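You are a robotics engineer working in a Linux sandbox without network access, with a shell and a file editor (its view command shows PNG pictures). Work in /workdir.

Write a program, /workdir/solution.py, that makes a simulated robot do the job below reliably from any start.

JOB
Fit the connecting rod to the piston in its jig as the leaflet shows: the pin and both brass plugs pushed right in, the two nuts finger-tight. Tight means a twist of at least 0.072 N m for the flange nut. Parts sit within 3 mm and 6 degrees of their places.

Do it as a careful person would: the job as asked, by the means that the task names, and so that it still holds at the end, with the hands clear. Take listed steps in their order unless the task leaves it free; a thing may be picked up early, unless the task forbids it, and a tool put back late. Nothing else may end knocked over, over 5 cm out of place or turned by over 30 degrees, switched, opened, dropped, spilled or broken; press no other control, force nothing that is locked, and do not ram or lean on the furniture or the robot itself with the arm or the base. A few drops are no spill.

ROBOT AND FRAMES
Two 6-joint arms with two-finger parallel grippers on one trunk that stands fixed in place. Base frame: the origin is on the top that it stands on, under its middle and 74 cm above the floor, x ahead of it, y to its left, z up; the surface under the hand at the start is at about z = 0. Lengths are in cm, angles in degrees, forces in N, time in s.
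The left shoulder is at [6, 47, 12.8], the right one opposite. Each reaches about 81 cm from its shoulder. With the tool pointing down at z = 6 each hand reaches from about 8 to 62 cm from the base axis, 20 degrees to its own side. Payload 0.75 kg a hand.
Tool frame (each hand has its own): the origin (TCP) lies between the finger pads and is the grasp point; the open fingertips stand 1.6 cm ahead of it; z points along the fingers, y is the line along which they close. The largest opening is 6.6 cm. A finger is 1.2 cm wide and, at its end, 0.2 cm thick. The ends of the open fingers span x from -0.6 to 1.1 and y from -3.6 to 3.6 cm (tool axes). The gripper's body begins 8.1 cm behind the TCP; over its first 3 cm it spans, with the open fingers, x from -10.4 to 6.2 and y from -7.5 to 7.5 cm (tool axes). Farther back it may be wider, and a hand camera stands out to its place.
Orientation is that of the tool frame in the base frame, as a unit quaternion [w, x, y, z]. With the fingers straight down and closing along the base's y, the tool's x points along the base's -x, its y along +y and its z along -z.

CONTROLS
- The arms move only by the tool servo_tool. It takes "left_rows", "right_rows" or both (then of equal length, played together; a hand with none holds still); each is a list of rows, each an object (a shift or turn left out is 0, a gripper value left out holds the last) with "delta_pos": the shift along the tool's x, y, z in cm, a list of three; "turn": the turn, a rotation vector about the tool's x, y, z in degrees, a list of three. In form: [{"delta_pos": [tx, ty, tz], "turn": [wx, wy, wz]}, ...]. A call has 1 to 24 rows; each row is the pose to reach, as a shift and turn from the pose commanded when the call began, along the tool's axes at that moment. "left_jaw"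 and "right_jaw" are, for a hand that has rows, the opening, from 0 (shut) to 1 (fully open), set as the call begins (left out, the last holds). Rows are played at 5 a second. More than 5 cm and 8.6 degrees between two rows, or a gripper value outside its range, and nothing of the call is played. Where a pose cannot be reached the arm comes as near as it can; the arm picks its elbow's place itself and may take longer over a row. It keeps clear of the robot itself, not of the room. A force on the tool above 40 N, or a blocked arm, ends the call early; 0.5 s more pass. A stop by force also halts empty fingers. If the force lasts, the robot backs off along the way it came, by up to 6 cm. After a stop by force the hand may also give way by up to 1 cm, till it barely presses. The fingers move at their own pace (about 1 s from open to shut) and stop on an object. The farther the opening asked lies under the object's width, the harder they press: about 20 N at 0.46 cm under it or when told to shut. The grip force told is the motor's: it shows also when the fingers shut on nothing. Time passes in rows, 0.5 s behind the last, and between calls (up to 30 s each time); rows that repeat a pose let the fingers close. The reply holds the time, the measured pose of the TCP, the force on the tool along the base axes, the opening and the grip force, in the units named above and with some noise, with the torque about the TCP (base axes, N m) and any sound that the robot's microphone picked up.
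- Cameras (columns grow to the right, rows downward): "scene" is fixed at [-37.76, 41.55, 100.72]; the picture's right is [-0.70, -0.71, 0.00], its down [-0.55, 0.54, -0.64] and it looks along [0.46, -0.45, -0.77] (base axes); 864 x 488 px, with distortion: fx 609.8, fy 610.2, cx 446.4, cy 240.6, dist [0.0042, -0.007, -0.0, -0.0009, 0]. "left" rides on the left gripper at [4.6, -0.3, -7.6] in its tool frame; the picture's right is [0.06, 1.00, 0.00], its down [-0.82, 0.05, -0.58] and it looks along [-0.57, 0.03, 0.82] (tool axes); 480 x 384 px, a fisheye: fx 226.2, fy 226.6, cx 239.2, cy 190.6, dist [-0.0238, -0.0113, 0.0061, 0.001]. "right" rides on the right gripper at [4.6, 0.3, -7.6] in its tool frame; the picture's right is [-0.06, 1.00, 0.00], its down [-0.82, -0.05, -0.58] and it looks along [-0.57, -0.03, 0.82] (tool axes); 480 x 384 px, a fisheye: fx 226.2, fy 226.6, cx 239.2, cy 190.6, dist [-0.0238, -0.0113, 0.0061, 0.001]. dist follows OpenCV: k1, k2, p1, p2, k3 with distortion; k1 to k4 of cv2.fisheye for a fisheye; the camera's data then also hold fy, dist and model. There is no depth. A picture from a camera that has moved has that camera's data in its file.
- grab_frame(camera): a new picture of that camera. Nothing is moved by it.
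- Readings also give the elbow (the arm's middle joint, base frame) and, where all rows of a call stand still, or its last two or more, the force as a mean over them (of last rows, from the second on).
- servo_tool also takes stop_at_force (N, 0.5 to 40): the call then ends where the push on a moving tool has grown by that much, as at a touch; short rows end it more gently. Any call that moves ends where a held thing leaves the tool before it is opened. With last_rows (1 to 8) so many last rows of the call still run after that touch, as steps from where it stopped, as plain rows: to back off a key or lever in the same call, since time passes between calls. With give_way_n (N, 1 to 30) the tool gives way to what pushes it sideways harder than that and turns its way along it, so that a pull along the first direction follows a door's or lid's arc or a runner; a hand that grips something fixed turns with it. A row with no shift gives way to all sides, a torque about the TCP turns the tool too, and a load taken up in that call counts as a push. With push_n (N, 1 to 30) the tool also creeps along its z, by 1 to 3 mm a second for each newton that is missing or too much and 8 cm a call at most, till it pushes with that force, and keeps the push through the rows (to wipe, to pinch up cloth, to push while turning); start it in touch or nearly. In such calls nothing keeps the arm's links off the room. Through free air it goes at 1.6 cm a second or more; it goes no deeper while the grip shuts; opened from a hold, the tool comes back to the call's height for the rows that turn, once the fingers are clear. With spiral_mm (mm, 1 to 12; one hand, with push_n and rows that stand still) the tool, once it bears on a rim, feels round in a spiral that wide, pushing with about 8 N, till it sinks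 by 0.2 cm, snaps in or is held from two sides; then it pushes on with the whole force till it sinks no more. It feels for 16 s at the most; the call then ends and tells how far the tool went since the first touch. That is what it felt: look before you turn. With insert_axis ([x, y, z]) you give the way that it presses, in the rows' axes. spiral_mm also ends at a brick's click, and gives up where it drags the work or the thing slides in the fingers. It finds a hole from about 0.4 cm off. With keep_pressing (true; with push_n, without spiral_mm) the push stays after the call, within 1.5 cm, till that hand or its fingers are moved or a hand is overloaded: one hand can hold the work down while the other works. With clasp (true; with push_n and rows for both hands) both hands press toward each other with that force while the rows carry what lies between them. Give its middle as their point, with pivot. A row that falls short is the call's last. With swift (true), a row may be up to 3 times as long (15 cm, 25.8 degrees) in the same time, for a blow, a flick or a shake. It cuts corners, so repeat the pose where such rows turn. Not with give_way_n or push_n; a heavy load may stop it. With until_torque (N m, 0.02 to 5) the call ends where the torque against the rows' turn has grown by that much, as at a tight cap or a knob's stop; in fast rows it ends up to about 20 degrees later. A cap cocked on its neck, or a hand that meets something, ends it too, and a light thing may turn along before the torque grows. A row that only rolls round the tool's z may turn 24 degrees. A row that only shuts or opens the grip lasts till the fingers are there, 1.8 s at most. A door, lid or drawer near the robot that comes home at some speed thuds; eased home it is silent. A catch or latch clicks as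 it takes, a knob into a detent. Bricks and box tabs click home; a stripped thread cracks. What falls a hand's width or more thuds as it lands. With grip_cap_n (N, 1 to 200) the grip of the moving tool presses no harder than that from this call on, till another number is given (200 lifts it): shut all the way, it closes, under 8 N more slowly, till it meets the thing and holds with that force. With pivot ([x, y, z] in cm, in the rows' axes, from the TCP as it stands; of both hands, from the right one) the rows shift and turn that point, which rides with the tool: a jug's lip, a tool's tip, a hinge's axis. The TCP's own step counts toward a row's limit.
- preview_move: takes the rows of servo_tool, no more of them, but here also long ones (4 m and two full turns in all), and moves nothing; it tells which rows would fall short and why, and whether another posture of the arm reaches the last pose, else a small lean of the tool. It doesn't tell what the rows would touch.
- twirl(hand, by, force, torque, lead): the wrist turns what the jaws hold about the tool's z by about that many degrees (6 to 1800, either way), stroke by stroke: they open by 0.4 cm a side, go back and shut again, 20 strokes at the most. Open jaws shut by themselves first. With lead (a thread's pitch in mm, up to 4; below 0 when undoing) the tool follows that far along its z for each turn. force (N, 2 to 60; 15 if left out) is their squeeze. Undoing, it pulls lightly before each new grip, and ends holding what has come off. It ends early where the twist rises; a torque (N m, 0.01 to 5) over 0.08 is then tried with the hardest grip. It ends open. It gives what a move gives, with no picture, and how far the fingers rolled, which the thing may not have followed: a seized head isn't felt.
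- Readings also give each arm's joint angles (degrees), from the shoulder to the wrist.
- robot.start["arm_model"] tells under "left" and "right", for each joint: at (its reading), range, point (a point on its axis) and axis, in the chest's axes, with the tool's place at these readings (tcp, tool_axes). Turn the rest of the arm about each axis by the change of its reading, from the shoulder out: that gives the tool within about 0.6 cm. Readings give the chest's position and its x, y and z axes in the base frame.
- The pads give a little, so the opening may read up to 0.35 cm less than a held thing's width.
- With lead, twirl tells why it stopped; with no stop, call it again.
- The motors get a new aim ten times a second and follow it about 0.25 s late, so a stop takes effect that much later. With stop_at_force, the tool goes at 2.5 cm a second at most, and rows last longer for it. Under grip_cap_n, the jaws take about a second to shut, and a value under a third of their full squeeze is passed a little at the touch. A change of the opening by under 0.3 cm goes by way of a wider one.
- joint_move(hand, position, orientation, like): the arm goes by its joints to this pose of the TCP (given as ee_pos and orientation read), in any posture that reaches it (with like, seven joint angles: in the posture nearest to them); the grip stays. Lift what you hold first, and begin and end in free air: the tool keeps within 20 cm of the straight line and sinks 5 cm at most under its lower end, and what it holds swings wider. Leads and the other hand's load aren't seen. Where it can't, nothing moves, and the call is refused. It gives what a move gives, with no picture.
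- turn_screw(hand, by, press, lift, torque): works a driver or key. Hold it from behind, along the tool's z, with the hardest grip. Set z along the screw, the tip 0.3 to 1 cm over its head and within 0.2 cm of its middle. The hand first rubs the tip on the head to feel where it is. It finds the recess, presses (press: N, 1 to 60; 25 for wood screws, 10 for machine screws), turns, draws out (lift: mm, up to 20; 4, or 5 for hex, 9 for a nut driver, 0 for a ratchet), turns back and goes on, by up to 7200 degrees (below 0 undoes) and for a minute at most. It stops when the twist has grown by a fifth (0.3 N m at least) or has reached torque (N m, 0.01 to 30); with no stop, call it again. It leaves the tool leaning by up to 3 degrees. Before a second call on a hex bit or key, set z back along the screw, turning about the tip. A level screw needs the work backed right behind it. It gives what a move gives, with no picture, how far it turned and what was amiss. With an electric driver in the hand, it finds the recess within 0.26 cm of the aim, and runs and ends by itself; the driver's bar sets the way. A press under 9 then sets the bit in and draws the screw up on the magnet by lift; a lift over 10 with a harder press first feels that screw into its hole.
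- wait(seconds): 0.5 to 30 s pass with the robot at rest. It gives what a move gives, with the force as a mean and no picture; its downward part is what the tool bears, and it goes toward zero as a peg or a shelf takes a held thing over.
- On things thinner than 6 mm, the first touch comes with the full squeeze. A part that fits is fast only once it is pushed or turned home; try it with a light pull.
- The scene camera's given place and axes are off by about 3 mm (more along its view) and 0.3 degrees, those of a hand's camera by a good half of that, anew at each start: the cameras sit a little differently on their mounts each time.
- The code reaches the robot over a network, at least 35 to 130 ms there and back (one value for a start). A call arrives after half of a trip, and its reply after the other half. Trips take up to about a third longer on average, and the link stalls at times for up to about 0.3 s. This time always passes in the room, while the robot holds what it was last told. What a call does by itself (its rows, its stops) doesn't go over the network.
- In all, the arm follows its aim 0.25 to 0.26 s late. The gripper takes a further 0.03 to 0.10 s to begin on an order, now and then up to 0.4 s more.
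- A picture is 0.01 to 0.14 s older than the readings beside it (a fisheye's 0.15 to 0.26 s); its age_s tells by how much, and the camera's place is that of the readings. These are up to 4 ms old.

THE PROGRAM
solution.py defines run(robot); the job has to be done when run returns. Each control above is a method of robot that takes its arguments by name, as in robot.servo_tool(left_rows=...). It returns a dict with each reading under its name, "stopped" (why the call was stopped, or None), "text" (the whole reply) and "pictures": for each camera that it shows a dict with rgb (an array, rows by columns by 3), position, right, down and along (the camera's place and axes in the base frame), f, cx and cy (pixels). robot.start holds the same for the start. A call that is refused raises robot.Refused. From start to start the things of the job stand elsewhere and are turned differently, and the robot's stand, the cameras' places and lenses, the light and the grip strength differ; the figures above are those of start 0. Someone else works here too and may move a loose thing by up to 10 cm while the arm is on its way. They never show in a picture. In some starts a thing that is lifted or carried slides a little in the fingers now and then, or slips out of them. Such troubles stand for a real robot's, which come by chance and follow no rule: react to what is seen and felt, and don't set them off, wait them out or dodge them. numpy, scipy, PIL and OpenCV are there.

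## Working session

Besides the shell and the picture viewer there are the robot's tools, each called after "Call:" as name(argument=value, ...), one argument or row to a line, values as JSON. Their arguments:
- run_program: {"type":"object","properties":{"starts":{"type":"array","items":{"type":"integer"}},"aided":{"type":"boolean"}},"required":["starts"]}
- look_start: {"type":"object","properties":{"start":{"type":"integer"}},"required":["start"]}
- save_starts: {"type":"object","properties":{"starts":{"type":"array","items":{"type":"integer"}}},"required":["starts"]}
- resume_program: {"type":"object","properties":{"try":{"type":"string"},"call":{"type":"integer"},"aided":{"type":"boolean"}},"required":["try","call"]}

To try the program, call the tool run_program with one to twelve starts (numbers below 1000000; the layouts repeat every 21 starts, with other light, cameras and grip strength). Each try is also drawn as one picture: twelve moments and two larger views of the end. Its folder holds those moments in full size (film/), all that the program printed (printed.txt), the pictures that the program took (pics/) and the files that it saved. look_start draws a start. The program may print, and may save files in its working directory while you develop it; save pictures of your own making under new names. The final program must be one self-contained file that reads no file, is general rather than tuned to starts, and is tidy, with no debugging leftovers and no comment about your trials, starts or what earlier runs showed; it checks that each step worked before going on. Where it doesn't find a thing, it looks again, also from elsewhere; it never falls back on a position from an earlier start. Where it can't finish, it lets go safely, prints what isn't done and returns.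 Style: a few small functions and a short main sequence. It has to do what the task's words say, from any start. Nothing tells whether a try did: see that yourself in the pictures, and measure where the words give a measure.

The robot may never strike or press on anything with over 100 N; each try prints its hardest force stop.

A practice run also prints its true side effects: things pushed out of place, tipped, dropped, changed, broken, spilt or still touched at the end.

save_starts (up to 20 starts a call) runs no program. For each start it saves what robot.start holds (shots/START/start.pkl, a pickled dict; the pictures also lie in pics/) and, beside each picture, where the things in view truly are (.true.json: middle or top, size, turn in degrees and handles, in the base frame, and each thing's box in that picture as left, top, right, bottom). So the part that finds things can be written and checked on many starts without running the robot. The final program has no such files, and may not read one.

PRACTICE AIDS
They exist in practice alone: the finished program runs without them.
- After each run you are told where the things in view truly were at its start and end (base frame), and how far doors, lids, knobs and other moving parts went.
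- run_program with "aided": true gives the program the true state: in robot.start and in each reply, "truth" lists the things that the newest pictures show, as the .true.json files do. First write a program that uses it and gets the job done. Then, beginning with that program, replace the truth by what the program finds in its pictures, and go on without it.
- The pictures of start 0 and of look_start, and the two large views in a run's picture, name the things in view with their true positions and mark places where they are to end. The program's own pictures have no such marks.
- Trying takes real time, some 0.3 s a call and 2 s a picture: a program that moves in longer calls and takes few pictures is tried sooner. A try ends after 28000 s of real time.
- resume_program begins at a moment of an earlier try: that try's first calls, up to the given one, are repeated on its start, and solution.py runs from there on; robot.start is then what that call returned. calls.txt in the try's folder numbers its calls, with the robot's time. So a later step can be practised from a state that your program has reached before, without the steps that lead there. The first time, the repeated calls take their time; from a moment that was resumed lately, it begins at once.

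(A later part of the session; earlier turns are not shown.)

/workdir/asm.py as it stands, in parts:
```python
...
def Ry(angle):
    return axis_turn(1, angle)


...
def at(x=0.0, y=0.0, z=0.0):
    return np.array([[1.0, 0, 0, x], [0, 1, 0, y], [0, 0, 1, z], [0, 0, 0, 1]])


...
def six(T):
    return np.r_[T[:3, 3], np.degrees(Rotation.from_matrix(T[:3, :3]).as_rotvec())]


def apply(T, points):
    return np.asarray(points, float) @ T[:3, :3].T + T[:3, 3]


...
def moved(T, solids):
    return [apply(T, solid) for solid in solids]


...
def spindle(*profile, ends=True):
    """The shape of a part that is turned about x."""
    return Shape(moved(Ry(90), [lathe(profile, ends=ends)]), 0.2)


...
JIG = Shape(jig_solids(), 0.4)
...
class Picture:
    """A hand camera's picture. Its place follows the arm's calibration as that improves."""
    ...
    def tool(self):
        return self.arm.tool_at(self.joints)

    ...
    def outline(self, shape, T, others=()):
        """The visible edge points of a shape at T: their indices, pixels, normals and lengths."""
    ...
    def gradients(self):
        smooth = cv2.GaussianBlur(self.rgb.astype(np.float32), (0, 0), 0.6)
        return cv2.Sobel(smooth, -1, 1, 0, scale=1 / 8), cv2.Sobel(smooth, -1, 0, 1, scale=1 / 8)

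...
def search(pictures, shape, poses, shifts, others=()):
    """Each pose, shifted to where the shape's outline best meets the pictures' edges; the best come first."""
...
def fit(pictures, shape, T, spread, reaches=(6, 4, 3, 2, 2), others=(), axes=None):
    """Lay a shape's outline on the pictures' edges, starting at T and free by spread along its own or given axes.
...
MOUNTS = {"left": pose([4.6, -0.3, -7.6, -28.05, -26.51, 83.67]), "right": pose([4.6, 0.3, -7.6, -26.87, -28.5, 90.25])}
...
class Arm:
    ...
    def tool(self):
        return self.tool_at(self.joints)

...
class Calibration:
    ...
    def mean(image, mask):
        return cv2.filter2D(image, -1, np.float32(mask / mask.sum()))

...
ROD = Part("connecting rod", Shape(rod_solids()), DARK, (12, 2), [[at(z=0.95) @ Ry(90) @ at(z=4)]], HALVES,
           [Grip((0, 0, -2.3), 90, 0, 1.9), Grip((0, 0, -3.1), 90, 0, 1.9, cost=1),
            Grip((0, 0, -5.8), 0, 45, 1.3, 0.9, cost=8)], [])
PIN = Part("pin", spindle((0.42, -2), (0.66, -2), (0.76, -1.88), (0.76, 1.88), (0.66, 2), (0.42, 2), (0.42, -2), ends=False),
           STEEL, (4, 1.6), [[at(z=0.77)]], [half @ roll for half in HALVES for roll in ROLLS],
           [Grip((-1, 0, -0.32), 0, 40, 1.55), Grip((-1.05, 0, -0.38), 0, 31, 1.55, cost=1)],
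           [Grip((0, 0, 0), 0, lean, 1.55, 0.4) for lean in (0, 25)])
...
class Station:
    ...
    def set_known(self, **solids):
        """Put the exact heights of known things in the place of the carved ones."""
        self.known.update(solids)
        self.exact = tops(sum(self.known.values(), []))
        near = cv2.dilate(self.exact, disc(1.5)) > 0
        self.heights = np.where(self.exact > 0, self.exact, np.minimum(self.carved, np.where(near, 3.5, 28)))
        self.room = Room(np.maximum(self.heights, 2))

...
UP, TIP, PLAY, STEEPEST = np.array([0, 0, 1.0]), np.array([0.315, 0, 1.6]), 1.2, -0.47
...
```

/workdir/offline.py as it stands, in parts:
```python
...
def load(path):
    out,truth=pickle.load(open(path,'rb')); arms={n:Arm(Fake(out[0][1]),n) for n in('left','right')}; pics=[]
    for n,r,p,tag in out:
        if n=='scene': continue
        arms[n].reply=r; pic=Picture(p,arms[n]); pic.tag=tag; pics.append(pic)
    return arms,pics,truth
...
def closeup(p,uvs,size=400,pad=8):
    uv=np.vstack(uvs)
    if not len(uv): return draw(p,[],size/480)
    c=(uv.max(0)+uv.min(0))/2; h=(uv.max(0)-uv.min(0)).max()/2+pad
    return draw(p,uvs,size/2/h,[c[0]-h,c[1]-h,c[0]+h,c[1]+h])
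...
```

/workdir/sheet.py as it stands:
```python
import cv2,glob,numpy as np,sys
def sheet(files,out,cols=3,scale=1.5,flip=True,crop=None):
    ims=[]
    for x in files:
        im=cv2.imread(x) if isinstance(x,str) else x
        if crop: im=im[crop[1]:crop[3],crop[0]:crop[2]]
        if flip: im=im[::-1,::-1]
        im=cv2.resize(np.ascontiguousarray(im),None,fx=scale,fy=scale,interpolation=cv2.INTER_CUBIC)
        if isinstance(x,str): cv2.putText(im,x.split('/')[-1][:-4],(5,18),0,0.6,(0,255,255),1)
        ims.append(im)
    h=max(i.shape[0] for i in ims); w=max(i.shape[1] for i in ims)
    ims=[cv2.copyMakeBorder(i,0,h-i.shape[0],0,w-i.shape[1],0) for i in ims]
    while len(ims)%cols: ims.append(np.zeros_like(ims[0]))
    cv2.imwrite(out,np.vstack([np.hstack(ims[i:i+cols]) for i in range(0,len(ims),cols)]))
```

```bash
cd /workdir; ls runs/027_start9 runs/027_start9/pics | head -40; grep -vE "sighting|route [0-9]+ 0.0 0.0|spot pin .* 0\.[01][0-9]? 0 |look for|views" runs/027_start9/log.txt | cut -c1-230 | sed -n 1,140p
```

```text
runs/027_start9:
calls.txt
cp0.pkl
cp1.pkl
cp2.pkl
cp3.pkl
film
film.png
log.txt
pics
printed.txt
solution.py

runs/027_start9/pics:
000_left.json
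000_left.png
000_right.json
000_right.png
000_scene.json
000_scene.png
002_left.json
002_left.png
004_left.json
004_left.png
007_left.json
007_left.png
009_left.json
009_left.png
013_right.json
013_right.png
015_right.json
015_right.png
017_right.json
017_right.png
020_right.json
020_right.png
024_left.json
024_left.png
027_left.json
027_left.png
[35 56s] holder [(np.float64(0.456314586981677), array([34.87, 15.36, 12.84, -0.35, -0.12, 94.93])), (np.float64(0.2837028840280227), array([14.54, -1.8 , 12.99,  0.18,  0.68, -0.9 ])), (np.float64(0.25330381953259057), array([  6
[35 56s] cal [array([-1.73,  0.36,  0.12,  4.67, -2.91, -3.29, -0.05, -0.07,  0.07,  0.03, -0.45, -0.16]), array([-0.24, -0.09, -0.07, -0.14, -0.19,  2.68,  0.05,  0.07, -0.01,  0.51,  0.44, -0.02])] [16.49  0.05  0.    0.    0.  
[35 56s] CHECKPOINT 0 cpu 16.06
[35 56s] === STEP connecting rod
[40 76s] examine connecting rod 0.36 [ 0.12 -0.11  0.22  0.4   0.41  0.28] TRUE [([34.3, 15.5, 9.0], -84.0, 0)]
[40 76s] choose connecting rod direct 0.08 seat 0.0 detour -9.92 None
[43 85s] last look connecting rod 0.42 [-0.09 -0.   -0.  ] [ 0.13 -0.48  0.06] TRUE [([34.3, 15.5, 9.0], -84.0, 0)]
[44 88s] settle [-0.36 -0.22 -0.33] [ 0.08 -0.7  -0.06]
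[45 91s] settle [ 0.02  0.05 -0.08] [ 0.15 -0.01 -0.17]
[46 92s] advance 1 [ 0.15  0.08 -1.55] [0.4, 0.1, 1.4]
[47 94s] advance 2.03 [ 0.07  0.17 -0.55] [-0.1, 0.0, 1.1]
[48 95s] advance 2.58 [ 0.1   0.15 -0.04] [0.5, 0.1, 1.2]
[49 97s] gripped connecting rod 0.04 1.91 [ 0.07 -0.1  -0.06 -0.09 -0.1   0.39]
[51 99s] in hand connecting rod 0.22 1.91 [-0.01  0.02 -0.   -0.32 -0.19  0.15] TRUE [([34.0, 15.6, 11.9], -84.0, 2)] prior [34.04 15.56 11.86]
[51 99s] route 12 10.95 0.3
[54 104s] in hand connecting rod 0.2 1.91 [ 0.04  0.02 -0.05 -0.34  0.06 -0.06] TRUE [([16.3, -0.1, 17.1], -90.0, 1)] prior [16.22 -0.01 17.1 ]
[54 104s] jig offset 0.73 [-0.01  0.   -0.02]
[55 107s] settle [-0.36 -0.06  1.5 ] [-1.96 -0.27  0.19]
[56 109s] settle [-0.02 -0.2   0.09] [-0.04  0.15 -0.1 ]
[57 112s] settle [ 0.02  0.02 -0.14] [0.1  0.05 0.06]
[58 113s] advance 1 [ 0.06 -0.07 -3.26] [2.0, -5.5, -1.9]
[59 115s] advance 2.12 [ 0.04 -0.05 -2.15] [1.4, -5.3, -2.5]
[60 116s] advance 3.23 [-0.01 -0.07 -1.09] [1.8, -6.0, -1.6]
[61 118s] advance 4.3 [-0.01 -0.04 -0.01] [1.8, -5.9, -1.3]
[61 118s] inserted connecting rod 0.01 (0, 0)
[68 133s] examine connecting rod 0.35 [ 0.03  0.03  0.06 -0.15 -0.58 -0.25] TRUE [([16.0, 0.0, 13.3], -90.0, 0)]
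[68 133s] CHECKPOINT 1 cpu 18.76
[68 133s] === STEP pin
[82 183s] spot pin 0.42 0.33 0 [   0.65   26.54    0.74    0.     -0.01 -123.7 ]
[82 183s] choose pin direct 10.59 seat 0.01 detour 0.59 None
[85 199s] last look pin 0.0 [-0.62  0.88  0.01] [ 0.03 -0.02  1.16] TRUE [([7.6, 27.9, 0.8], 24.0, 18)]
[85 199s] TROUBLE pin the pin is no longer there
[91 213s] spot pin 0.6 0.4 0 [ 8.36 28.08  0.89  0.   -0.13 24.42]
[91 213s] choose pin direct 0.01 seat 0.01 detour -10.0 None
[94 228s] last look pin 0.39 [-0.08  0.05  0.02] [-0.23  0.35 -0.32] TRUE [([7.6, 27.9, 0.8], 24.0, 18)]
[95 230s] settle [-0.27  0.11  0.03] [-0.5   0.42  0.18]
[96 233s] settle [-0.06 -0.01  0.01] [ 0.03 -0.04 -0.03]
[97 234s] advance 1 [ 0.89  0.42 -1.25] [-0.3, 0.0, 2.2]
[98 236s] advance 1.86 [ 0.35  0.23 -0.55] [-0.8, -0.8, 1.9]
[99 237s] advance 2.55 [-0.04  0.03 -0.06] [-0.6, -1.0, 0.8]
[100 239s] gripped pin 0.03 1.49 [ 0.1   0.06 -0.03  0.1   0.14 -0.01]
[102 241s] in hand pin 0.29 1.49 [ 0.07  0.   -0.1   0.03  0.41  0.11] TRUE [([8.0, 28.2, 4.9], 24.0, 20)] prior [ 8.03 28.44  5.05]
[106 250s] in hand pin 0.26 1.49 [ 0.14 -0.01 -0.19  0.04  0.2   0.14] TRUE [([15.9, 5.6, 6.8], -91.0, 20)] prior [16.18  6.09  7.  ]
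[106 250s] jig offset 0.59 [0.31 0.15 0.07]
[107 253s] settle [-0.18 -0.5   0.3 ] [ 0.38 -0.55 -0.19]
[108 256s] settle [-0.08  0.06  0.02] [ 0.12  0.03 -0.16]
[109 258s] settle [0.02 0.02 0.03] [-0.14  0.07  0.29]
[110 260s] advance 1 [-0.   -2.43  0.11] [-0.3, 5.5, 0.9]
[111 261s] advance 1.89 [ 0.03 -2.18  0.31] [-4.4, 23.7, 8.5]
[111 261s] inserted pin 2.18 (0, 0)
[113 263s] in hand pin 0.24 1.49 [-0.13  0.   -0.14  0.03 -7.01  0.1 ] TRUE [([15.8, 5.1, 6.7], -91.0, 23)] prior [16.09  5.62  6.69]
[113 263s] jig offset 0.58 [0.34 0.16 0.04]
[114 266s] settle [-0.29 -0.4   0.34] [ 0.5  -0.56 -0.12]
[115 268s] settle [-0.03 -0.09  0.02] [ 0.3  -0.05 -0.21]
[116 270s] advance 1 [ 0.01 -2.95  0.39] [-1.3, 12.1, 1.9]
[117 271s] advance 1.49 [ 0.01 -2.94  0.76] [-3.0, 20.2, 3.7]
[117 271s] inserted pin 2.94 (0, 0)
[119 273s] in hand pin 0.26 1.49 [-0.04  0.   -0.1  -0.01 -5.72 -0.08] TRUE [([16.1, 5.3, 6.4], -90.0, 23)] prior [16.36  5.73  6.63]
[119 273s] jig offset 0.56 [0.28 0.12 0.08]
[120 276s] settle [-0.35 -0.42  0.31] [ 0.54 -0.45 -0.09]
[121 278s] settle [ 0.06 -0.07 -0.02] [ 0.05 -0.11 -0.09]
[122 280s] settle [-0.02  0.03 -0.04] [ 0.15 -0.04 -0.03]
[123 282s] advance 1 [-0.05 -2.94  0.5 ] [-0.6, 14.3, 2.6]
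[124 283s] advance 1.38 [-0.04 -2.92  0.63] [-1.9, 19.0, 5.0]
[124 283s] inserted pin 2.92 (0.1, 0)
[126 285s] in hand pin 0.27 1.49 [ 0.03 -0.   -0.15 -0.02 -2.14 -0.15] TRUE [([16.2, 5.2, 6.3], -90.0, 22)] prior [16.42  5.59  6.65]
[126 285s] jig offset 0.56 [0.22 0.08 0.08]
[127 288s] settle [-0.31 -0.36  0.29] [ 0.59 -0.65 -0.26]
[128 290s] settle [-0.04 -0.07  0.04] [-0.13 -0.21  0.12]
[129 292s] advance 1 [-0.12 -3.03  0.42] [-1.3, 12.6, 3.4]
[130 293s] advance 1.39 [-0.1  -2.97  0.7 ] [-2.1, 16.8, 5.3]
[130 293s] inserted pin 2.98 (-0.1, 0)
[132 294s] in hand pin 0.33 1.49 [ 0.02 -0.   -0.15  0.01 -3.63  0.01] TRUE [([16.1, 5.3, 6.2], -91.0, 24)] prior [16.32  5.76  6.59]
[132 294s] jig offset 0.57 [0.2  0.08 0.1 ]
[133 297s] settle [-0.31 -0.38  0.35] [ 0.73 -0.58 -0.12]
[134 300s] settle [ 0.03 -0.07 -0.  ] [-0.19 -0.01  0.12]
[135 301s] advance 1 [-0.06 -3.02  0.12] [-3.2, 14.7, 5.5]
[136 303s] advance 1.4 [ 0.03 -2.43  0.11] [-2.1, 10.9, 3.5]
[137 304s] advance 1.99 [ 0.03 -2.35  0.16] [-4.1, 22.4, 8.7]
[137 304s] inserted pin 2.35 (0, 0.1)
[139 306s] in hand pin 0.28 1.49 [ -0.02  -0.    -0.1   -0.02 -10.12  -0.12] TRUE [([16.0, 5.1, 6.5], -91.0, 26)] prior [16.2   5.55  6.82]
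[139 306s] jig offset 0.6 [0.18 0.05 0.06]
[140 308s] !! servo_tool ['stops so far: 1, the hardest at 54 N', 'stopped in row 7 (left hand): the force on the tool passed its limit at 54 N (the readings are from after the stop); the commanded pose is now the measured one']
[140 308s] settle [-0.13 -1.97 -0.47] [ 0.41 -0.45 -0.68]
[141 309s] !! servo_tool ['stops so far: 2, the hardest at 66 N', 'stopped in row 3 (left hand): the force on the tool passed its limit at 66 N (the readings are from after the stop); the commanded pose is now the measured one']
[141 309s] settle [-0.13 -1.95 -0.46] [ 0.41 -0.45 -0.68]
[142 310s] !! servo_tool ['stops so far: 3, the hardest at 66 N', 'stopped in row 3 (left hand): the force on the tool passed its limit at 58 N (the readings are from after the stop); the commanded pose is now the measured one']
[142 310s] settle [-0.19 -1.97 -0.5 ] [ 0.44 -0.45 -0.43]
[143 311s] !! servo_tool ['stops so far: 4, the hardest at 66 N', 'stopped in row 3 (left hand): the force on the tool passed its limit at 50 N (the readings are from after the stop); the commanded pose is now the measured one']
[143 311s] settle [-0.15 -1.98 -0.53] [ 0.24 -0.54 -0.23]
[144 312s] !! servo_tool ['stops so far: 5, the hardest at 66 N', 'stopped in row 3 (left hand): the force on the tool passed its limit at 50 N (the readings are from after the stop); the commanded pose is now the measured one']
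[144 312s] settle [-0.12 -2.   -0.54] [ 0.15 -0.64 -0.37]
[145 313s] !! servo_tool ['stops so far: 6, the hardest at 66 N', 'stopped in row 2 (left hand): the force on the tool passed its limit at 54 N (the readings are from after the stop); the commanded pose is now the measured one']
[145 313s] settle [-0.12 -2.06 -0.55] [ 0.01 -0.82 -0.34]
[146 315s] !! servo_tool ['stops so far: 6, the hardest at 66 N']
[146 315s] advance 1 [-0.08 -5.52 -0.65] [-7.8, 34.5, 5.7]
[146 315s] inserted pin 5.52 (0, -0.1)
[147 316s] !! servo_tool ['stops so far: 6, the hardest at 66 N']
[147 316s] TROUBLE pin the pin does not go in
[147 316s] route 14 10.65 1.13
[148 320s] !! servo_tool ['stops so far: 6, the hardest at 66 N']
[149 322s] !! servo_tool ['stops so far: 6, the hardest at 66 N']
[150 322s] in hand pin 0.3 1.49 [-0.07  0.   -0.   -0.01  3.06 -0.05] TRUE [([3.6, 8.5, 2.3], -90.0, 23)] prior [3.78 9.14 2.85]
[151 324s] !! servo_tool ['stops so far: 6, the hardest at 66 N']
[151 324s] settle [-0.3   0.3  -0.35] [0.31 0.75 0.32]
[152 327s] !! servo_tool ['stops so far: 6, the hardest at 66 N']
[152 327s] settle [-0.04  0.07  0.09] [0.05 0.01 0.1 ]
[153 328s] !! servo_tool ['stops so far: 6, the hardest at 66 N']
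[153 328s] advance 1 [ 0.01  0.09 -0.65] [-0.4, 0.6, 6.3]
[154 330s] !! servo_tool ['stops so far: 6, the hardest at 66 N']
[154 330s] advance 1.65 [ 0.02  0.32 -0.51] [0.9, 3.5, 13.1]
[154 330s] inserted pin 0.51 (0, 0)
[155 331s] !! servo_tool ['stops so far: 6, the hardest at 66 N']
[156 333s] !! servo_tool ['stops so far: 6, the hardest at 66 N']
[157 339s] !! servo_tool ['stops so far: 6, the hardest at 66 N']
[159 342s] !! servo_tool ['stops so far: 6, the hardest at 66 N']
[161 348s] !! servo_tool ['stops so far: 6, the hardest at 66 N']
[162 348s] spot pin 0.51 0.32 0 [ 3.9   8.83  0.82 12.31 12.17 88.95]
[162 348s] choose pin direct 6.63 seat 0.01 detour -3.38 None
[163 355s] !! servo_tool ['stops so far: 6, the hardest at 66 N']
[164 355s] last look pin 0.37 [ 0.05 -0.03  0.04] [-0.1   0.05  0.02] TRUE [([3.3, 8.6, 0.8], -90.0, 23)]
[165 358s] !! servo_tool ['stops so far: 6, the hardest at 66 N']
[165 358s] settle [ 0.02 -0.18  0.03] [ 0.34 -0.22 -0.62]
[166 360s] !! servo_tool ['stops so far: 6, the hardest at 66 N']
[166 360s] settle [-0.04 -0.01 -0.1 ] [ 0.01  0.24 -0.08]
[167 362s] !! servo_tool ['stops so far: 6, the hardest at 66 N']
[167 362s] advance 1 [ 0.01 -0.73 -1.36] [1.2, 1.8, 0.6]
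[168 363s] !! servo_tool ['stops so far: 6, the hardest at 66 N']
[168 363s] advance 2.05 [-0.05 -0.19 -0.46] [0.3, 2.2, 0.7]
[169 365s] !! servo_tool ['stops so far: 6, the hardest at 66 N']
[169 365s] advance 2.54 [-0.02  0.07 -0.02] [0.2, 1.2, 1.0]
[170 366s] !! servo_tool ['stops so far: 6, the hardest at 66 N']
[170 366s] gripped pin -0.02 1.5 [ 0.08 -0.07 -0.04 -0.01  0.35  0.46]
[171 368s] !! servo_tool ['stops so far: 6, the hardest at 66 N']
[172 368s] in hand pin 0.27 1.5 [-0.02  0.01 -0.05  0.01  0.36  0.01] TRUE [([3.4, 8.8, 4.6], -89.0, 22)] prior [3.63 8.98 4.69]
[173 371s] !! servo_tool ['stops so far: 6, the hardest at 66 N']
[174 372s] !! servo_tool ['stops so far: 6, the hardest at 66 N']
[175 372s] in hand pin 0.26 1.5 [ 0.09 -0.   -0.06 -0.03 -0.23 -0.17] TRUE [([15.8, 5.7, 7.0], -90.0, 18)] prior [16.04  5.86  7.2 ]
[175 372s] jig offset 0.57 [0.28 0.07 0.09]
[176 375s] !! servo_tool ['stops so far: 6, the hardest at 66 N']
```

```bash
cd /workdir; cat offline.py v.py t_dim.py | head -120; ls runs/027_start9/pics | grep png | tr '\n' ' '; cat runs/027_start9/pics/$(ls runs/027_start9/pics | grep json | tail -1)
```

```text
from asm import *
import pickle,time
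from sheet import sheet
np.set_printoptions(precision=2,suppress=True,linewidth=170)
class Fake:
    def __init__(s,r): s.start=r
def load(path):
    out,truth=pickle.load(open(path,'rb')); arms={n:Arm(Fake(out[0][1]),n) for n in('left','right')}; pics=[]
    for n,r,p,tag in out:
        if n=='scene': continue
        arms[n].reply=r; pic=Picture(p,arms[n]); pic.tag=tag; pics.append(pic)
    return arms,pics,truth
def draw(p,uvs,scale=3,box=None,flip=True):
    im=cv2.resize(p.rgb[:,:,::-1],None,fx=scale,fy=scale,interpolation=cv2.INTER_CUBIC)
    for uv,col in zip(uvs,[(0,0,255),(255,255,0),(0,255,255),(255,0,255)]*5):
        for u,v in uv: cv2.circle(im,(int(((u+.5)*scale-.5)*8),int(((v+.5)*scale-.5)*8)),6,col,-1,cv2.LINE_AA,3)
    if box is not None: b=np.maximum((np.array(box)*scale).astype(int),0); im=im[b[1]:b[3],b[0]:b[2]]
    return np.ascontiguousarray(im[::-1,::-1]) if flip else im
def closeup(p,uvs,size=400,pad=8):
    uv=np.vstack(uvs)
    if not len(uv): return draw(p,[],size/480)
    c=(uv.max(0)+uv.min(0))/2; h=(uv.max(0)-uv.min(0)).max()/2+pad
    return draw(p,uvs,size/2/h,[c[0]-h,c[1]-h,c[0]+h,c[1]+h])
TRUTH=pickle.load(open('/workdir/truth.pkl','rb'))
import json,glob
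def run_pictures(run):
    """Pictures rebuilt from a run folder"""
    class R: pass
    arms={}; pics=[]
    for n in('left','right'):
        a=Arm.__new__(Arm); a.name=n; a.side=1 if n=='left' else -1; a.shoulder=at(6,47*a.side,12.79); a.mount=MOUNTS[n]; a.error=np.zeros(12); arms[n]=a
    for f in sorted(glob.glob(f'/workdir/runs/{run}/pics/*.json')):
        n=f.split('_')[-1][:-5]
        if n not in arms: continue
        d=json.load(open(f)); d['rgb']=cv2.imread(f[:-5]+'.png')[:,:,::-1].copy(); C=np.eye(4); C[:3]=np.array([d['right'],d['down'],d['along'],d['position']]).T
        T=C@inv(MOUNTS[n]); x,y,z,w=Rotation.from_matrix(T[:3,:3]).as_quat(); a=arms[n]
        a.reply={n+'_orientation':[w,x,y,z],n+'_ee_pos':T[:3,3],n+'_gripper_width':6.58}; p=Picture(d,a); p.file=f; pics.append(p)
    return list(arms.values()),pics
def station(s):
    st,out,truth=pickle.load(open(glob.glob(f'/workdir/runs/02[56]_start{21+s}/out.pkl')[0],'rb')); st.set_known(); return st,out,truth
def put_arm(a,T):
    a.sent=a.shoulder@forward(a.joints_for(T)); x,y,z,w=Rotation.from_matrix(a.sent[:3,:3]).as_quat(); a.reply=dict(a.reply); a.reply[a.name+'_orientation']=[w,x,y,z]; a.reply[a.name+'_ee_pos']=a.sent[:3,3]
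import glob,sys
from sheet import sheet
run,pat,n=sys.argv[1],sys.argv[2],sys.argv[3]
f=sorted(glob.glob(f'runs/{run}*/pics/*{pat}.png')); f=[x for x in f if 'scene' not in x or pat=='scene']
f=eval('f['+n+']')
if len(sys.argv)>4: sheet(f,'tmp/a.png',4,2,True,[120,40,360,260])
else: sheet(f,'tmp/a.png',4,1,True)
from offline import *
import sys
res=pickle.load(open('tmp/rec0.pkl','rb'))+pickle.load(open('tmp/rec1.pkl','rb'))
kind=sys.argv[1]; data=[]
for s in range(20):
    st,out,_=station(s)
    for (name,t,pics),r in zip(out[1:],[r for r in res if r[0]==s]):
        rows=[x for x in r[3] if norm(x[4][:2]-t['centre'][:2])<1.3]
        if name!=kind or not rows or len(pics)<3: continue
        T=max(rows,key=lambda x:x[1])[3]
        if kind=='pin plug':
            if t['tilt']==90: pass
            elif t['centre'][2]==.7: T=at(*T[:3,3])@Rz(heading(T[:,0]))@Ry(20)
            else: continue
        elif kind=='flange nut':
            if t['tilt']: continue
        data.append([pics,T])
data=data[::len(data)//14 or 1][:16]
if kind=='pin plug':
    p=dict(R=.78,c0=.08,c1=.04,x1=-.2,r=.44,c2=.06,x0=-1,x2=1); free=['R','c0','c1','x1','r','c2','x0']
    make=lambda R,c0,c1,x1,r,c2,x0,x2:Shape(moved(Ry(90),[lathe([(R-c0,x0),(R,x0+c0),(R,x1-c1),(R-c1,x1),(r,x1),(r,x2-c2),(r-c2,x2)])]),.15)
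elif kind=='flange nut':
    p=dict(R=.82,h=.15,a=.74,H=1.05,r=.42); free=list(p)
    make=lambda R,h,a,H,r:Shape([lathe([(R,0),(R,h)]),lathe([(a,h),(a,H)],6),lathe([(r,-.01),(r,H+.01)],12)],.15)
elif kind=='gudgeon pin':
    p=dict(R=.8,r=.46,L=2,c=.04); free=list(p)
    make=lambda R,r,L,c:Shape(moved(Ry(90),[lathe([(r,-L),(R-c,-L),(R,c-L),(R,L-c),(R-c,L),(r,L),(r,-L)],ends=False)]),.2)
from functools import lru_cache
Picture.gradients=lru_cache(None)(Picture.gradients.__wrapped__)
def score(p):
    sh=make(**p); return np.mean([fit([q],sh,T,[.15,.15,.1,.5,.5,5],(3,2,2,2),axes=at())[1] for pics,T in data for q in pics])
best=score(p); print(best,flush=True)
for step in (.04,.02):
    for k in free:
        for sg in (1,-1):
            moved_=False
            while True:
                q=dict(p); q[k]=round(q[k]+sg*step,3)
                if k[0]=='c' and q[k]<.005: break
                sc=score(q)
                if sc<=best: break
                best,p,moved_=sc,q,True
            if moved_: break
    print(best,p,flush=True)
000_left.png 000_right.png 000_scene.png 002_left.png 004_left.png 007_left.png 009_left.png 013_right.png 015_right.png 017_right.png 020_right.png 024_left.png 027_left.png 029_left.png 032_left.png 036_right.png 038_right.png 041_right.png 043_right.png 047_left.png 050_left.png 054_left.png 064_left.png 068_left.png 083_left.png 085_left.png 089_left.png 091_left.png 094_left.png 098_left.png 100_left.png 103_left.png 107_left.png 109_left.png 112_left.png 114_left.png 118_left.png 127_left.png 132_left.png 140_left.png 146_left.png 154_left.png 161_left.png 168_left.png 180_left.png 189_left.png 191_left.png 194_left.png 196_left.png 205_left.png 208_left.png 235_left.png 239_right.png 242_right.png 244_right.png 247_left.png 250_left.png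 253_left.png 255_left.png 264_left.png 267_left.png 284_left.png 286_left.png 288_left.png 290_left.png 293_left.png 302_left.png 306_left.png 317_left.png 319_left.png 321_left.png 327_right.png 329_right.png 331_right.png 335_right.png 337_right.png 339_right.png 342_right.png 344_right.png 347_right.png 350_right.png 352_right.png 354_right.png 358_right.png 360_right.png 362_right.png 365_right.png 367_right.png 369_right.png 373_right.png 375_right.png 377_right.png 380_right.png 382_right.png 384_right.png {"position": [-2.94, 14.65, 14.99], "right": [0.867, 0.4983, 0.002], "down": [0.4199, -0.7328, 0.5355], "along": [0.2683, -0.4634, -0.8446], "f": 226.2, "cx": 239.2, "cy": 190.6, "fy": 226.6, "dist": [-0.0238, -0.0113, 0.0061, 0.001], "model": "fisheye", "age_s": 0.184}
```

```bash
cd /workdir; grep -vE "sighting|route [0-9]+ 0.0 0.0|spot pin .* 0\.[01][0-9]? 0 |look for|views|stops so far: [0-9]+, the hardest at [0-9]+ N'\]|settle" runs/027_start9/log.txt | cut -c1-230 | awk -F'[][ ]' '$2>175' | sed -n 1,90p
```

```text
[179 381s] advance 1 [-0.06 -2.38 -0.1 ] [-1.1, 2.6, -0.3]
[180 383s] advance 1.98 [-0.04 -1.34 -0.09] [-1.7, 3.8, -0.1]
[181 384s] advance 3.02 [ 0.03 -0.32 -0.08] [-2.0, 2.4, 0.6]
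[182 386s] advance 3.34 [ 0.03 -0.21 -0.08] [-2.2, 12.0, 4.5]
[183 387s] advance 3.55 [ 0.05 -0.19 -0.07] [-2.7, 16.9, 6.2]
[184 388s] advance 3.74 [ 0.04 -0.18 -0.06] [-4.0, 20.8, 8.8]
[185 390s] advance 3.93 [ 0.06 -0.17 -0.06] [-3.8, 27.1, 14.5]
[185 390s] inserted pin 0.17 (0, 0)
[191 401s] advance 1 [ 0.   -1.63  0.15] [-0.6, 2.8, -0.3]
[192 403s] advance 1.99 [-0.12 -0.61  0.05] [-1.4, 2.2, 0.8]
[193 404s] advance 2.6 [-0.14 -0.2  -0.  ] [-0.7, 11.1, 4.2]
[194 406s] advance 2.8 [-0.13 -0.2   0.01] [-2.2, 18.1, 7.7]
[195 407s] advance 3.01 [-0.12 -0.21  0.03] [-3.0, 27.0, 11.9]
[196 408s] advance 3.22 [-0.11 -0.2   0.03] [-3.0, 31.2, 14.4]
[196 408s] pushed pin 0.2 TRUE [([16.0, 0.4, 7.2], -91.0, 31)]
[200 414s] CHECKPOINT 2 cpu 60.59
[200 414s] === STEP plug
[208 440s] spot plug 0.56 0.28 0.43 [  1.46 -27.21   0.45  65.62 -71.51  58.3 ]
[208 440s] spot plug 0.56 0.21 0.25 [  6.11 -18.98   2.23  75.73 -64.68  75.74]
[208 440s] spot plug 0.13 0.28 0.43 [  1.47 -27.21   0.44 -91.03 -49.35 -86.88]
[216 467s] spot plug 0.69 0.33 0.22 [  16.23   35.95    0.73   28.89    3.44 -164.04]
[216 467s] choose plug direct 9.94 seat 0.03 detour -0.09 None
[218 471s] last look plug 0.29 [ 0.01 -0.03  0.02] [-0.18  0.49  2.03] TRUE [([4.4, 19.7, 0.7], -175.0, 20), ([15.5, 35.8, 0.7], 19.0, 20)]
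[221 478s] advance 1 [-0.53 -0.13 -1.38] [1.0, 0.1, 0.5]
[222 479s] advance 1.82 [-0.26 -0.11 -0.65] [0.5, 1.0, 1.2]
[223 480s] advance 2.52 [-0.06  0.02  0.04] [0.1, 0.4, 1.3]
[224 482s] gripped plug -0.01 1.43 [ 0.02 -0.03 -0.06 -0.24  0.3  -0.51]
[226 484s] in hand plug 0.29 1.43 [-0.   -0.   -0.04 -0.01 -1.52 -0.03] TRUE [([4.4, 19.7, 0.7], -175.0, 20), ([15.0, 36.1, 4.8], 17.0, 19)] prior [15.24 36.15  4.9 ]
[229 490s] in hand plug 0.27 1.43 [ 0.08 -0.   -0.1  -0.    0.44 -0.01] TRUE [([4.4, 19.7, 0.7], -175.0, 20), ([15.8, 4.5, 7.0], 91.0, 10)] prior [16.09  4.77  7.11]
[229 490s] jig offset 0.59 [0.31 0.16 0.05]
[232 497s] advance 1 [ 0.09 -0.91  0.05] [-0.2, 3.4, 0.0]
[233 499s] advance 1.91 [ 0.03 -0.11 -0.03] [-0.8, 8.4, 2.6]
[234 500s] advance 2.02 [ 0.02 -0.1  -0.04] [-0.4, 9.6, 4.8]
[235 501s] advance 2.12 [-0.01 -0.02 -0.06] [-2.3, 10.3, 5.2]
[235 501s] inserted plug 0.02 (0, 0)
[240 510s] advance 1 [-0.06 -0.87 -0.08] [-0.1, 1.7, 0.8]
[241 512s] advance 1.87 [-0.05 -0.06  0.03] [-1.0, 2.6, 0.3]
[241 512s] pushed plug 0.06 TRUE [([4.4, 19.7, 0.7], -175.0, 20), ([15.9, 1.5, 7.2], 92.0, 15)]
[245 517s] CHECKPOINT 3 cpu 75.74
[245 517s] === STEP plug
[251 531s] spot plug 0.71 0.35 0.2 [ 4.96 19.87  0.66 -0.5  19.9   2.84]
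[251 531s] choose plug direct inf seat 1.01 detour 0.0 (np.float64(2.520235592580054e-05), 'left', array([  0.5 ,   9.5 ,   0.68,   0.  , 160.  ,   0.  ]))
[253 536s] last look plug 0.42 [-0.02  0.05 -0.04] [ 0.02 -0.09  0.26] TRUE [([4.4, 19.7, 0.7], -175.0, 20), ([15.9, 1.5, 7.2], 92.0, 15)]
[257 545s] advance 1 [ 0.59  0.03 -1.37] [-0.8, -0.3, 0.4]
[258 547s] advance 1.99 [ 0.21  0.11 -0.42] [-1.4, -0.4, 0.7]
[259 548s] advance 2.46 [0.02 0.09 0.05] [-0.5, -0.5, 1.1]
[260 549s] gripped plug -0.04 1.42 [ 0.06 -0.03 -0.09 -0.    0.07  0.19]
[262 551s] in hand plug 0.33 1.42 [ 0.05  0.    0.18  0.02  4.47 -0.06] TRUE [([4.6, 20.2, 4.7], -175.0, 19), ([15.9, 1.5, 7.2], 92.0, 15)] prior [ 4.62 20.39  4.62]
[266 562s] in hand plug 0.35 1.42 [-0.04  0.    0.06  0.02  0.4  -0.07] TRUE [([0.0, 9.1, 2.6], 1.0, 24), ([15.9, 1.5, 7.2], 92.0, 15)] prior [0.28 9.24 2.5 ]
[269 568s] advance 1 [ 0.11 -0.06 -0.44] [-0.2, 0.4, 1.3]
[270 570s] advance 1.44 [ 0.12  0.1  -0.23] [2.3, 3.6, 7.2]
[271 571s] advance 1.67 [ 0.06  0.1  -0.12] [1.3, 7.1, 9.3]
[272 572s] advance 1.79 [ 0.02 -0.16  0.21] [1.2, 6.6, 9.1]
[272 572s] inserted plug -0.21 (0, 0)
[280 593s] spot plug 0.71 0.34 0.19 [   0.43    9.61    0.69   30.76    0.44 -175.69]
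[280 593s] choose plug direct 1.03 seat 1.01 detour -9.98 None
[282 605s] route 32 84.87 1.5
[282 605s] TROUBLE plug the arm did not get there
[282 605s] route 28 37.77 0.5
[287 621s] route 19 68.93 0.61
[289 626s] spot plug 0.67 0.29 0.17 [   0.24    9.57    0.69   30.91    0.5  -175.46]
[289 626s] choose plug direct 32.34 seat 1.01 detour 0.0 (np.float64(0.0001676943188688542), 'left', array([ 11.  , -11.5 ,   0.68,   5.24,  19.54, -29.69]))
[289 626s] route 27 136.09 4.65
[289 626s] TROUBLE plug the arm did not get there
[289 626s] route 32 14.09 0.22
[294 645s] route 16 97.29 0.81
[296 649s] spot plug 0.69 0.29 0.19 [   0.25    9.58    0.73   30.94    0.38 -175.91]
[296 649s] choose plug direct 32.45 seat 1.01 detour 0.0 (np.float64(3.770839505648332e-05), 'left', array([ 11.  , -11.5 ,   0.68,   5.24,  19.54, -29.69]))
[296 649s] route 27 139.33 4.66
[296 649s] TROUBLE plug the arm did not get there
[296 649s] route 28 21.06 0.33
[301 668s] route 16 94.42 0.8
[303 673s] spot plug 0.68 0.3 0.18 [   0.23    9.57    0.67   30.71    0.64 -174.95]
[303 673s] choose plug direct 32.06 seat 1.01 detour 0.0 (np.float64(3.056887374353096e-05), 'left', array([ 11.  , -11.5 ,   0.68,   5.24,  19.54, -29.69]))
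[303 673s] route 27 139.29 4.66
[303 673s] TROUBLE plug the arm did not get there
[303 673s] route 28 20.22 0.33
[308 692s] route 16 99.07 0.82
[310 696s] spot plug 0.7 0.29 0.19 [   0.22    9.56    0.7    30.91    0.35 -176.04]
[310 696s] choose plug direct 32.8 seat 1.01 detour 0.0 (np.float64(0.00025308829067823566), 'left', array([ 11.  , -11.5 ,   0.68,   5.24,  19.54, -29.69]))
[310 696s] route 27 139.35 4.66
[310 696s] TROUBLE plug the arm did not get there
[310 696s] route 28 21.8 0.34
[315 715s] route 16 102.54 0.84
[317 720s] spot plug 0.68 0.31 0.18 [   0.24    9.53    0.76   30.82    0.61 -175.06]
[317 720s] choose plug direct 32.26 seat 1.01 detour 0.0 (np.float64(0.00034210858861285793), 'left', array([ 11.  , -11.5 ,   0.68,   5.24,  19.54, -29.69]))
[317 720s] route 27 139.46 4.66
[317 720s] TROUBLE plug the arm did not get there
[317 720s] route 28 22.79 0.36
[322 738s] route 16 105.98 0.85
```

```bash
cd /workdir; cat > t_hand.py <<'EOF'
from offline import *
n,st,_=pickle.load(open('runs/027_start9/cp1.pkl','rb')); st.set_known()
arm=st.arms[0]
def pic(k,gap):
    f=f'runs/027_start9/pics/{k:03d}_left'
    d=json.load(open(f+'.json')); d['rgb']=cv2.imread(f+'.png')[:,:,::-1].copy(); C=np.eye(4); C[:3]=np.array([d['right'],d['down'],d['along'],d['position']]).T
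    T=C@inv(MOUNTS['left']); x,y,z,w=Rotation.from_matrix(T[:3,:3]).as_quat()
    arm.reply={'left_orientation':[w,x,y,z],'left_ee_pos':T[:3,3],'left_gripper_width':gap}; return Picture(d,arm)
def pin(R,c=.11,r=.42,e=.66): return spindle((r,-2),(e,-2),(R,c-2),(R,2-c),(e,2),(r,2),(r,-2),ends=False)
ims=[]
for k in (127,132,140,146,205,208):
    p=pic(k,1.49); hold=inv(PIN.grips[0].pose)
    for R in (.76,.78,.8,.82):
        sh=pin(R,e=R-.1); best=None
        for a in (0,-8,-16):
            T0=search([p],sh,[p.tool@at(*TIP)@Ry(a)@at(*-TIP)@hold],np.outer(np.linspace(-.5,.5,21),p.tool[:3,:3]@[.91,0,.42]))[0]
            r=fit([p],sh,T0,[.3,.02,.3,.3,6,.5],(4,3,2,2,2),axes=p.tool)
            if best is None or r[1]>best[1]: best=r
        T,s,inf=best
        print(k,R,round(s,3),six(inv(hold)@inv(p.tool)@T)[[0,2,4]],T[:3,3])
        if R==.8: ims.append(closeup(p,[p.outline(sh,T)[1]],480,25))
h=min(i.shape[0] for i in ims); w=min(i.shape[1] for i in ims); ims=[i[:h,:w] for i in ims]
cv2.imwrite('tmp/a.png',np.vstack([np.hstack(ims[:3]),np.hstack(ims[3:])]))
EOF
python t_hand.py
```

```text
127 0.76 0.488 [-0.25 -0.01  0.61] [ 8.36 28.43  5.19]
127 0.78 0.479 [-0.1  -0.08  0.28] [ 8.49 28.5   5.12]
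127 0.8 0.475 [ 0.03 -0.15 -0.  ] [ 8.62 28.56  5.06]
127 0.82 0.471 [ 0.18 -0.22 -0.32] [ 8.75 28.62  4.98]
132 0.76 0.525 [-0.44  0.04  0.78] [16.72  6.4   7.16]
132 0.78 0.538 [-0.24 -0.05  0.45] [16.73  6.2   7.07]
132 0.8 0.54 [-0.05 -0.14  0.11] [16.73  6.01  6.99]
132 0.82 0.553 [ 0.12 -0.22 -0.21] [16.73  5.83  6.91]
140 0.76 0.512 [-0.37  0.22 -7.69] [16.64  5.65  7.  ]
140 0.78 0.526 [-0.29  0.18 -8.14] [16.64  5.57  6.96]
140 0.8 0.531 [-0.12  0.11 -8.51] [16.64  5.41  6.89]
140 0.82 0.54 [ 0.05  0.03 -9.04] [16.64  5.23  6.81]
146 0.76 0.485 [ -0.49   0.41 -12.7 ] [16.9   5.82  6.89]
146 0.78 0.501 [ -0.42   0.34 -13.8 ] [16.9   5.76  6.81]
146 0.8 0.505 [ -0.25   0.27 -14.37] [16.91  5.6   6.71]
146 0.82 0.51 [ -0.07   0.19 -14.98] [16.91  5.43  6.62]
205 0.76 0.455 [-0.32  0.28 -8.18] [4.18 9.24 4.97]
205 0.78 0.498 [-0.31  0.24 -8.32] [4.19 9.23 4.93]
205 0.8 0.508 [-0.13  0.17 -8.79] [4.2  9.08 4.83]
205 0.82 0.526 [ 0.03  0.1  -9.28] [4.21 8.93 4.74]
208 0.76 0.52 [-0.63  0.34 -7.34] [16.59  6.45  7.54]
208 0.78 0.54 [-0.44  0.26 -7.89] [16.59  6.27  7.43]
208 0.8 0.548 [-0.27  0.18 -8.35] [16.59  6.11  7.33]
208 0.82 0.563 [-0.1   0.11 -8.77] [16.59  5.96  7.23]
```

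View /workdir/tmp/a.png

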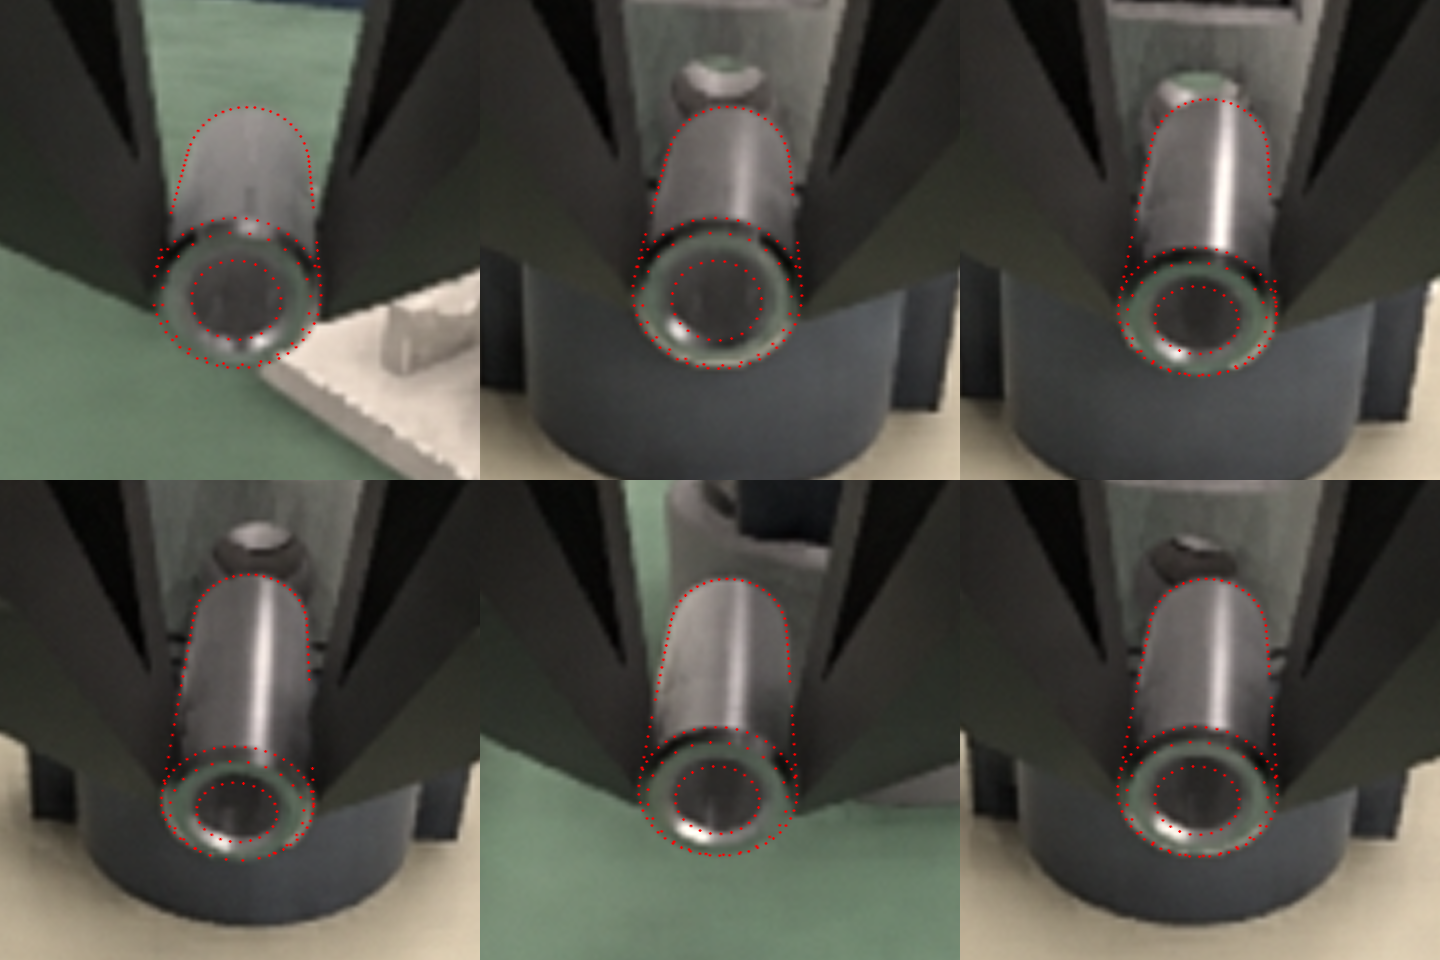

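```bash
cd /workdir; cat > t_hand.py <<'EOF'
from offline import *
from functools import lru_cache
Picture.gradients=lru_cache(None)(Picture.gradients.__wrapped__)
n,st,_=pickle.load(open('runs/027_start9/cp1.pkl','rb')); st.set_known()
arm=st.arms[0]
def pic(k,gap):
    f=f'runs/027_start9/pics/{k:03d}_left'
    d=json.load(open(f+'.json')); d['rgb']=cv2.imread(f+'.png')[:,:,::-1].copy(); C=np.eye(4); C[:3]=np.array([d['right'],d['down'],d['along'],d['position']]).T
    T=C@inv(MOUNTS['left']); x,y,z,w=Rotation.from_matrix(T[:3,:3]).as_quat()
    arm.reply={'left_orientation':[w,x,y,z],'left_ee_pos':T[:3,3],'left_gripper_width':gap}; return Picture(d,arm)
def pin(R,c,e,r,d,f): return spindle((r,d-2),(f,-2),(e,-2),(R,c-2),(R,2-c),(e,2),(f,2),(r,2-d),(r,d-2),ends=False)
truth={132:(15.9,5.6,6.8),140:(15.8,5.1,6.7),146:(16.1,5.3,6.4),154:(16.2,5.2,6.3),161:(16.1,5.3,6.2),168:(16.0,5.1,6.5),208:(15.8,5.7,7.0)}
data=[]; hold=inv(PIN.grips[0].pose); sh=pin(.8,.1,.7,.45,.1,.55)
for k in (127,132,140,146,154,161,168,180,205,208):
    p=pic(k,1.49); rs=[]
    for a in (0,-8,-16,-24):
        T0=search([p],sh,[p.tool@at(*TIP)@Ry(a)@at(*-TIP)@hold],np.outer(np.linspace(-.5,.5,21),p.tool[:3,:3]@[.91,0,.42]))[0]
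        rs.append(fit([p],sh,T0,[.3,.02,.3,.3,6,.5],(4,3,2,2,2),axes=p.tool))
    T=max(rs,key=itemgetter(1))[0]
    J=fit([p],JIG,st.jig,[.1,.1,.1,.1,.1,.2],(4,3,2,2),moved(T,sh.solids)+st.known[ROD.name])[0]
    data.append((k,p,T,J))
def run(q,show=False):
    sh=pin(**q); sc=[]; er=[]
    for k,p,T,J in data:
        T,s,_=fit([p],sh,T,[.3,.02,.3,.3,6,.5],(3,2,2,2),axes=p.tool); sc.append(s)
        if k in truth: er.append(apply(st.jig@inv(J),T[:3,3])-st.jig[:3,3]+[16,0,0]-truth[k])
    if show: print(np.array(er))
    return np.mean(sc),np.mean(er,0)
q=dict(R=.8,c=.1,e=.7,r=.45,d=.1,f=.55); best,e=run(q); print(best,e)
for step in (.03,.015):
    for k in 'cerdf':
        for sg in (1,-1):
            m=False
            while True:
                w=dict(q); w[k]=round(w[k]+sg*step,3)
                if w[k]<0: break
                s,e2=run(w)
                if s<=best: break
                best,q,m,e=s,w,True,e2
            if m: break
    print(best,q,e,flush=True)
run(q,True)
EOF
python t_hand.py; python - <<'EOF'
import pickle
T=pickle.load(open('/workdir/truth.pkl','rb'))
t=T[9] if not isinstance(T[9],dict) else T[9]
print(t)
EOF
```

```text
0.5591956171588945 [0.09 0.29 0.24]
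0.5907430116262621 {'R': 0.8, 'c': 0.1, 'e': 0.61, 'r': 0.45, 'd': 0.07, 'f': 0.58} [0.09 0.27 0.24]
0.6032668219293419 {'R': 0.8, 'c': 0.07, 'e': 0.61, 'r': 0.465, 'd': 0.085, 'f': 0.58} [0.09 0.24 0.22]
[[ 0.07  0.42  0.31]
 [ 0.06  0.32  0.3 ]
 [ 0.12  0.23  0.26]
 [ 0.15  0.28  0.42]
 [ 0.27  0.12  0.1 ]
 [ 0.01  0.1   0.05]
 [-0.05  0.19  0.06]]
[{'name': 'connecting rod', 'centre': [34.3, 15.5, 9.0], 'size': [1.9, 7.0, 14.5], 'yaw': -84.0, 'tilt': 0, 'foot_top_z': [1.8, 16.3], 'box': [352, 109, 417, 167]}, {'name': 'gudgeon pin', 'centre': [-0.1, 26.3, 0.8], 'size': [4.0, 1.6, 1.6], 'yaw': 57.0, 'tilt': 0, 'foot_top_z': [0.0, 1.6]}, {'name': 'pin plug', 'centre': [4.4, 19.7, 0.7], 'size': [2.0, 1.6, 1.6], 'yaw': -175.0, 'tilt': 20, 'foot_top_z': [-0.5, 1.8]}, {'name': 'pin plug', 'centre': [15.5, 35.8, 0.7], 'size': [2.0, 1.6, 1.6], 'yaw': 19.0, 'tilt': 20, 'foot_top_z': [-0.5, 1.8], 'box': [431, 26, 447, 46]}, {'name': 'rod shell', 'centre': [23.0, 12.1, 0.8], 'size': [1.9, 3.1, 1.5], 'yaw': -3.0, 'tilt': 0, 'foot_top_z': [0.0, 1.5], 'box': [327, 41, 352, 59]}, {'name': 'setting mandrel', 'centre': [27.4, -31.1, 1.7], 'size': [2.8, 3.4, 3.4], 'yaw': 60.0, 'tilt': 0, 'foot_top_z': [0.0, 3.4], 'box': [70, 98, 96, 128]}, {'name': 'rod cap', 'centre': [33.4, 3.4, 1.1], 'size': [1.9, 7.0, 2.2], 'yaw': -176.0, 'tilt': 0, 'foot_top_z': [0.0, 2.3], 'box': [262, 102, 311, 125]}, {'name': 'flange nut', 'centre': [5.6, -19.4, 0.5], 'size': [1.4, 1.7, 1.0], 'yaw': -69.0, 'tilt': 0, 'foot_top_z': [0.0, 1.1], 'box': [113, -30, 133, -14]}, {'name': 'flange nut', 'centre': [1.1, -27.4, 0.5], 'size': [1.4, 1.7, 1.0], 'yaw': 114.0, 'tilt': 0, 'foot_top_z': [0.0, 1.1], 'box': [75, -26, 90, -14]}, {'name': 'piston', 'centre': [16.0, 0.0, 7.1], 'size': [5.8, 5.8, 4.6], 'yaw': -90.0, 'tilt':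 0, 'foot_top_z': [4.8, 9.4], 'box': [231, -33, 290, 19]}, {'name': 'rod holder', 'centre': [34.3, 15.5, 6.1], 'size': [9.0, 9.6, 12.1], 'yaw': -84.0, 'tilt': 0, 'foot_top_z': [0.0, 12.1], 'box': [324, 80, 408, 161]}, {'name': 'leaflet', 'centre': [45.2, -24.9, 13.3], 'size': [42.0, 19.3, 26.5], 'yaw': -79.0, 'tilt': 0, 'foot_top_z': [0.0, 26.5], 'box': [54, 107, 258, 341]}, {'name': 'mandrel holder', 'centre': [21.0, -24.0, 1.1], 'size': [11.2, 5.2, 2.2], 'yaw': -90.0, 'tilt': 0, 'foot_top_z': [0.0, 2.2], 'box': [74, 39, 148, 93]}, {'name': 'pin holder', 'centre': [13.2, 26.0, 1.1], 'size': [17.6, 4.8, 2.2], 'yaw': -118.0, 'tilt': 0, 'foot_top_z': [0.0, 2.2], 'box': [344, -38, 447, 60]}, {'name': 'blue bench bin', 'centre': [59.0, 47.0, 3.8], 'size': [20.0, 14.0, 7.5], 'yaw': -87.0, 'tilt': 0, 'foot_top_z': [0.0, 7.5], 'box': [396, 221, 430, 257]}, {'name': 'nut holder', 'centre': [9.0, -29.0, 0.9], 'size': [8.4, 4.4, 1.8], 'yaw': -90.0, 'tilt': 0, 'foot_top_z': [0.0, 1.8], 'box': [46, -11, 112, 45]}]
```

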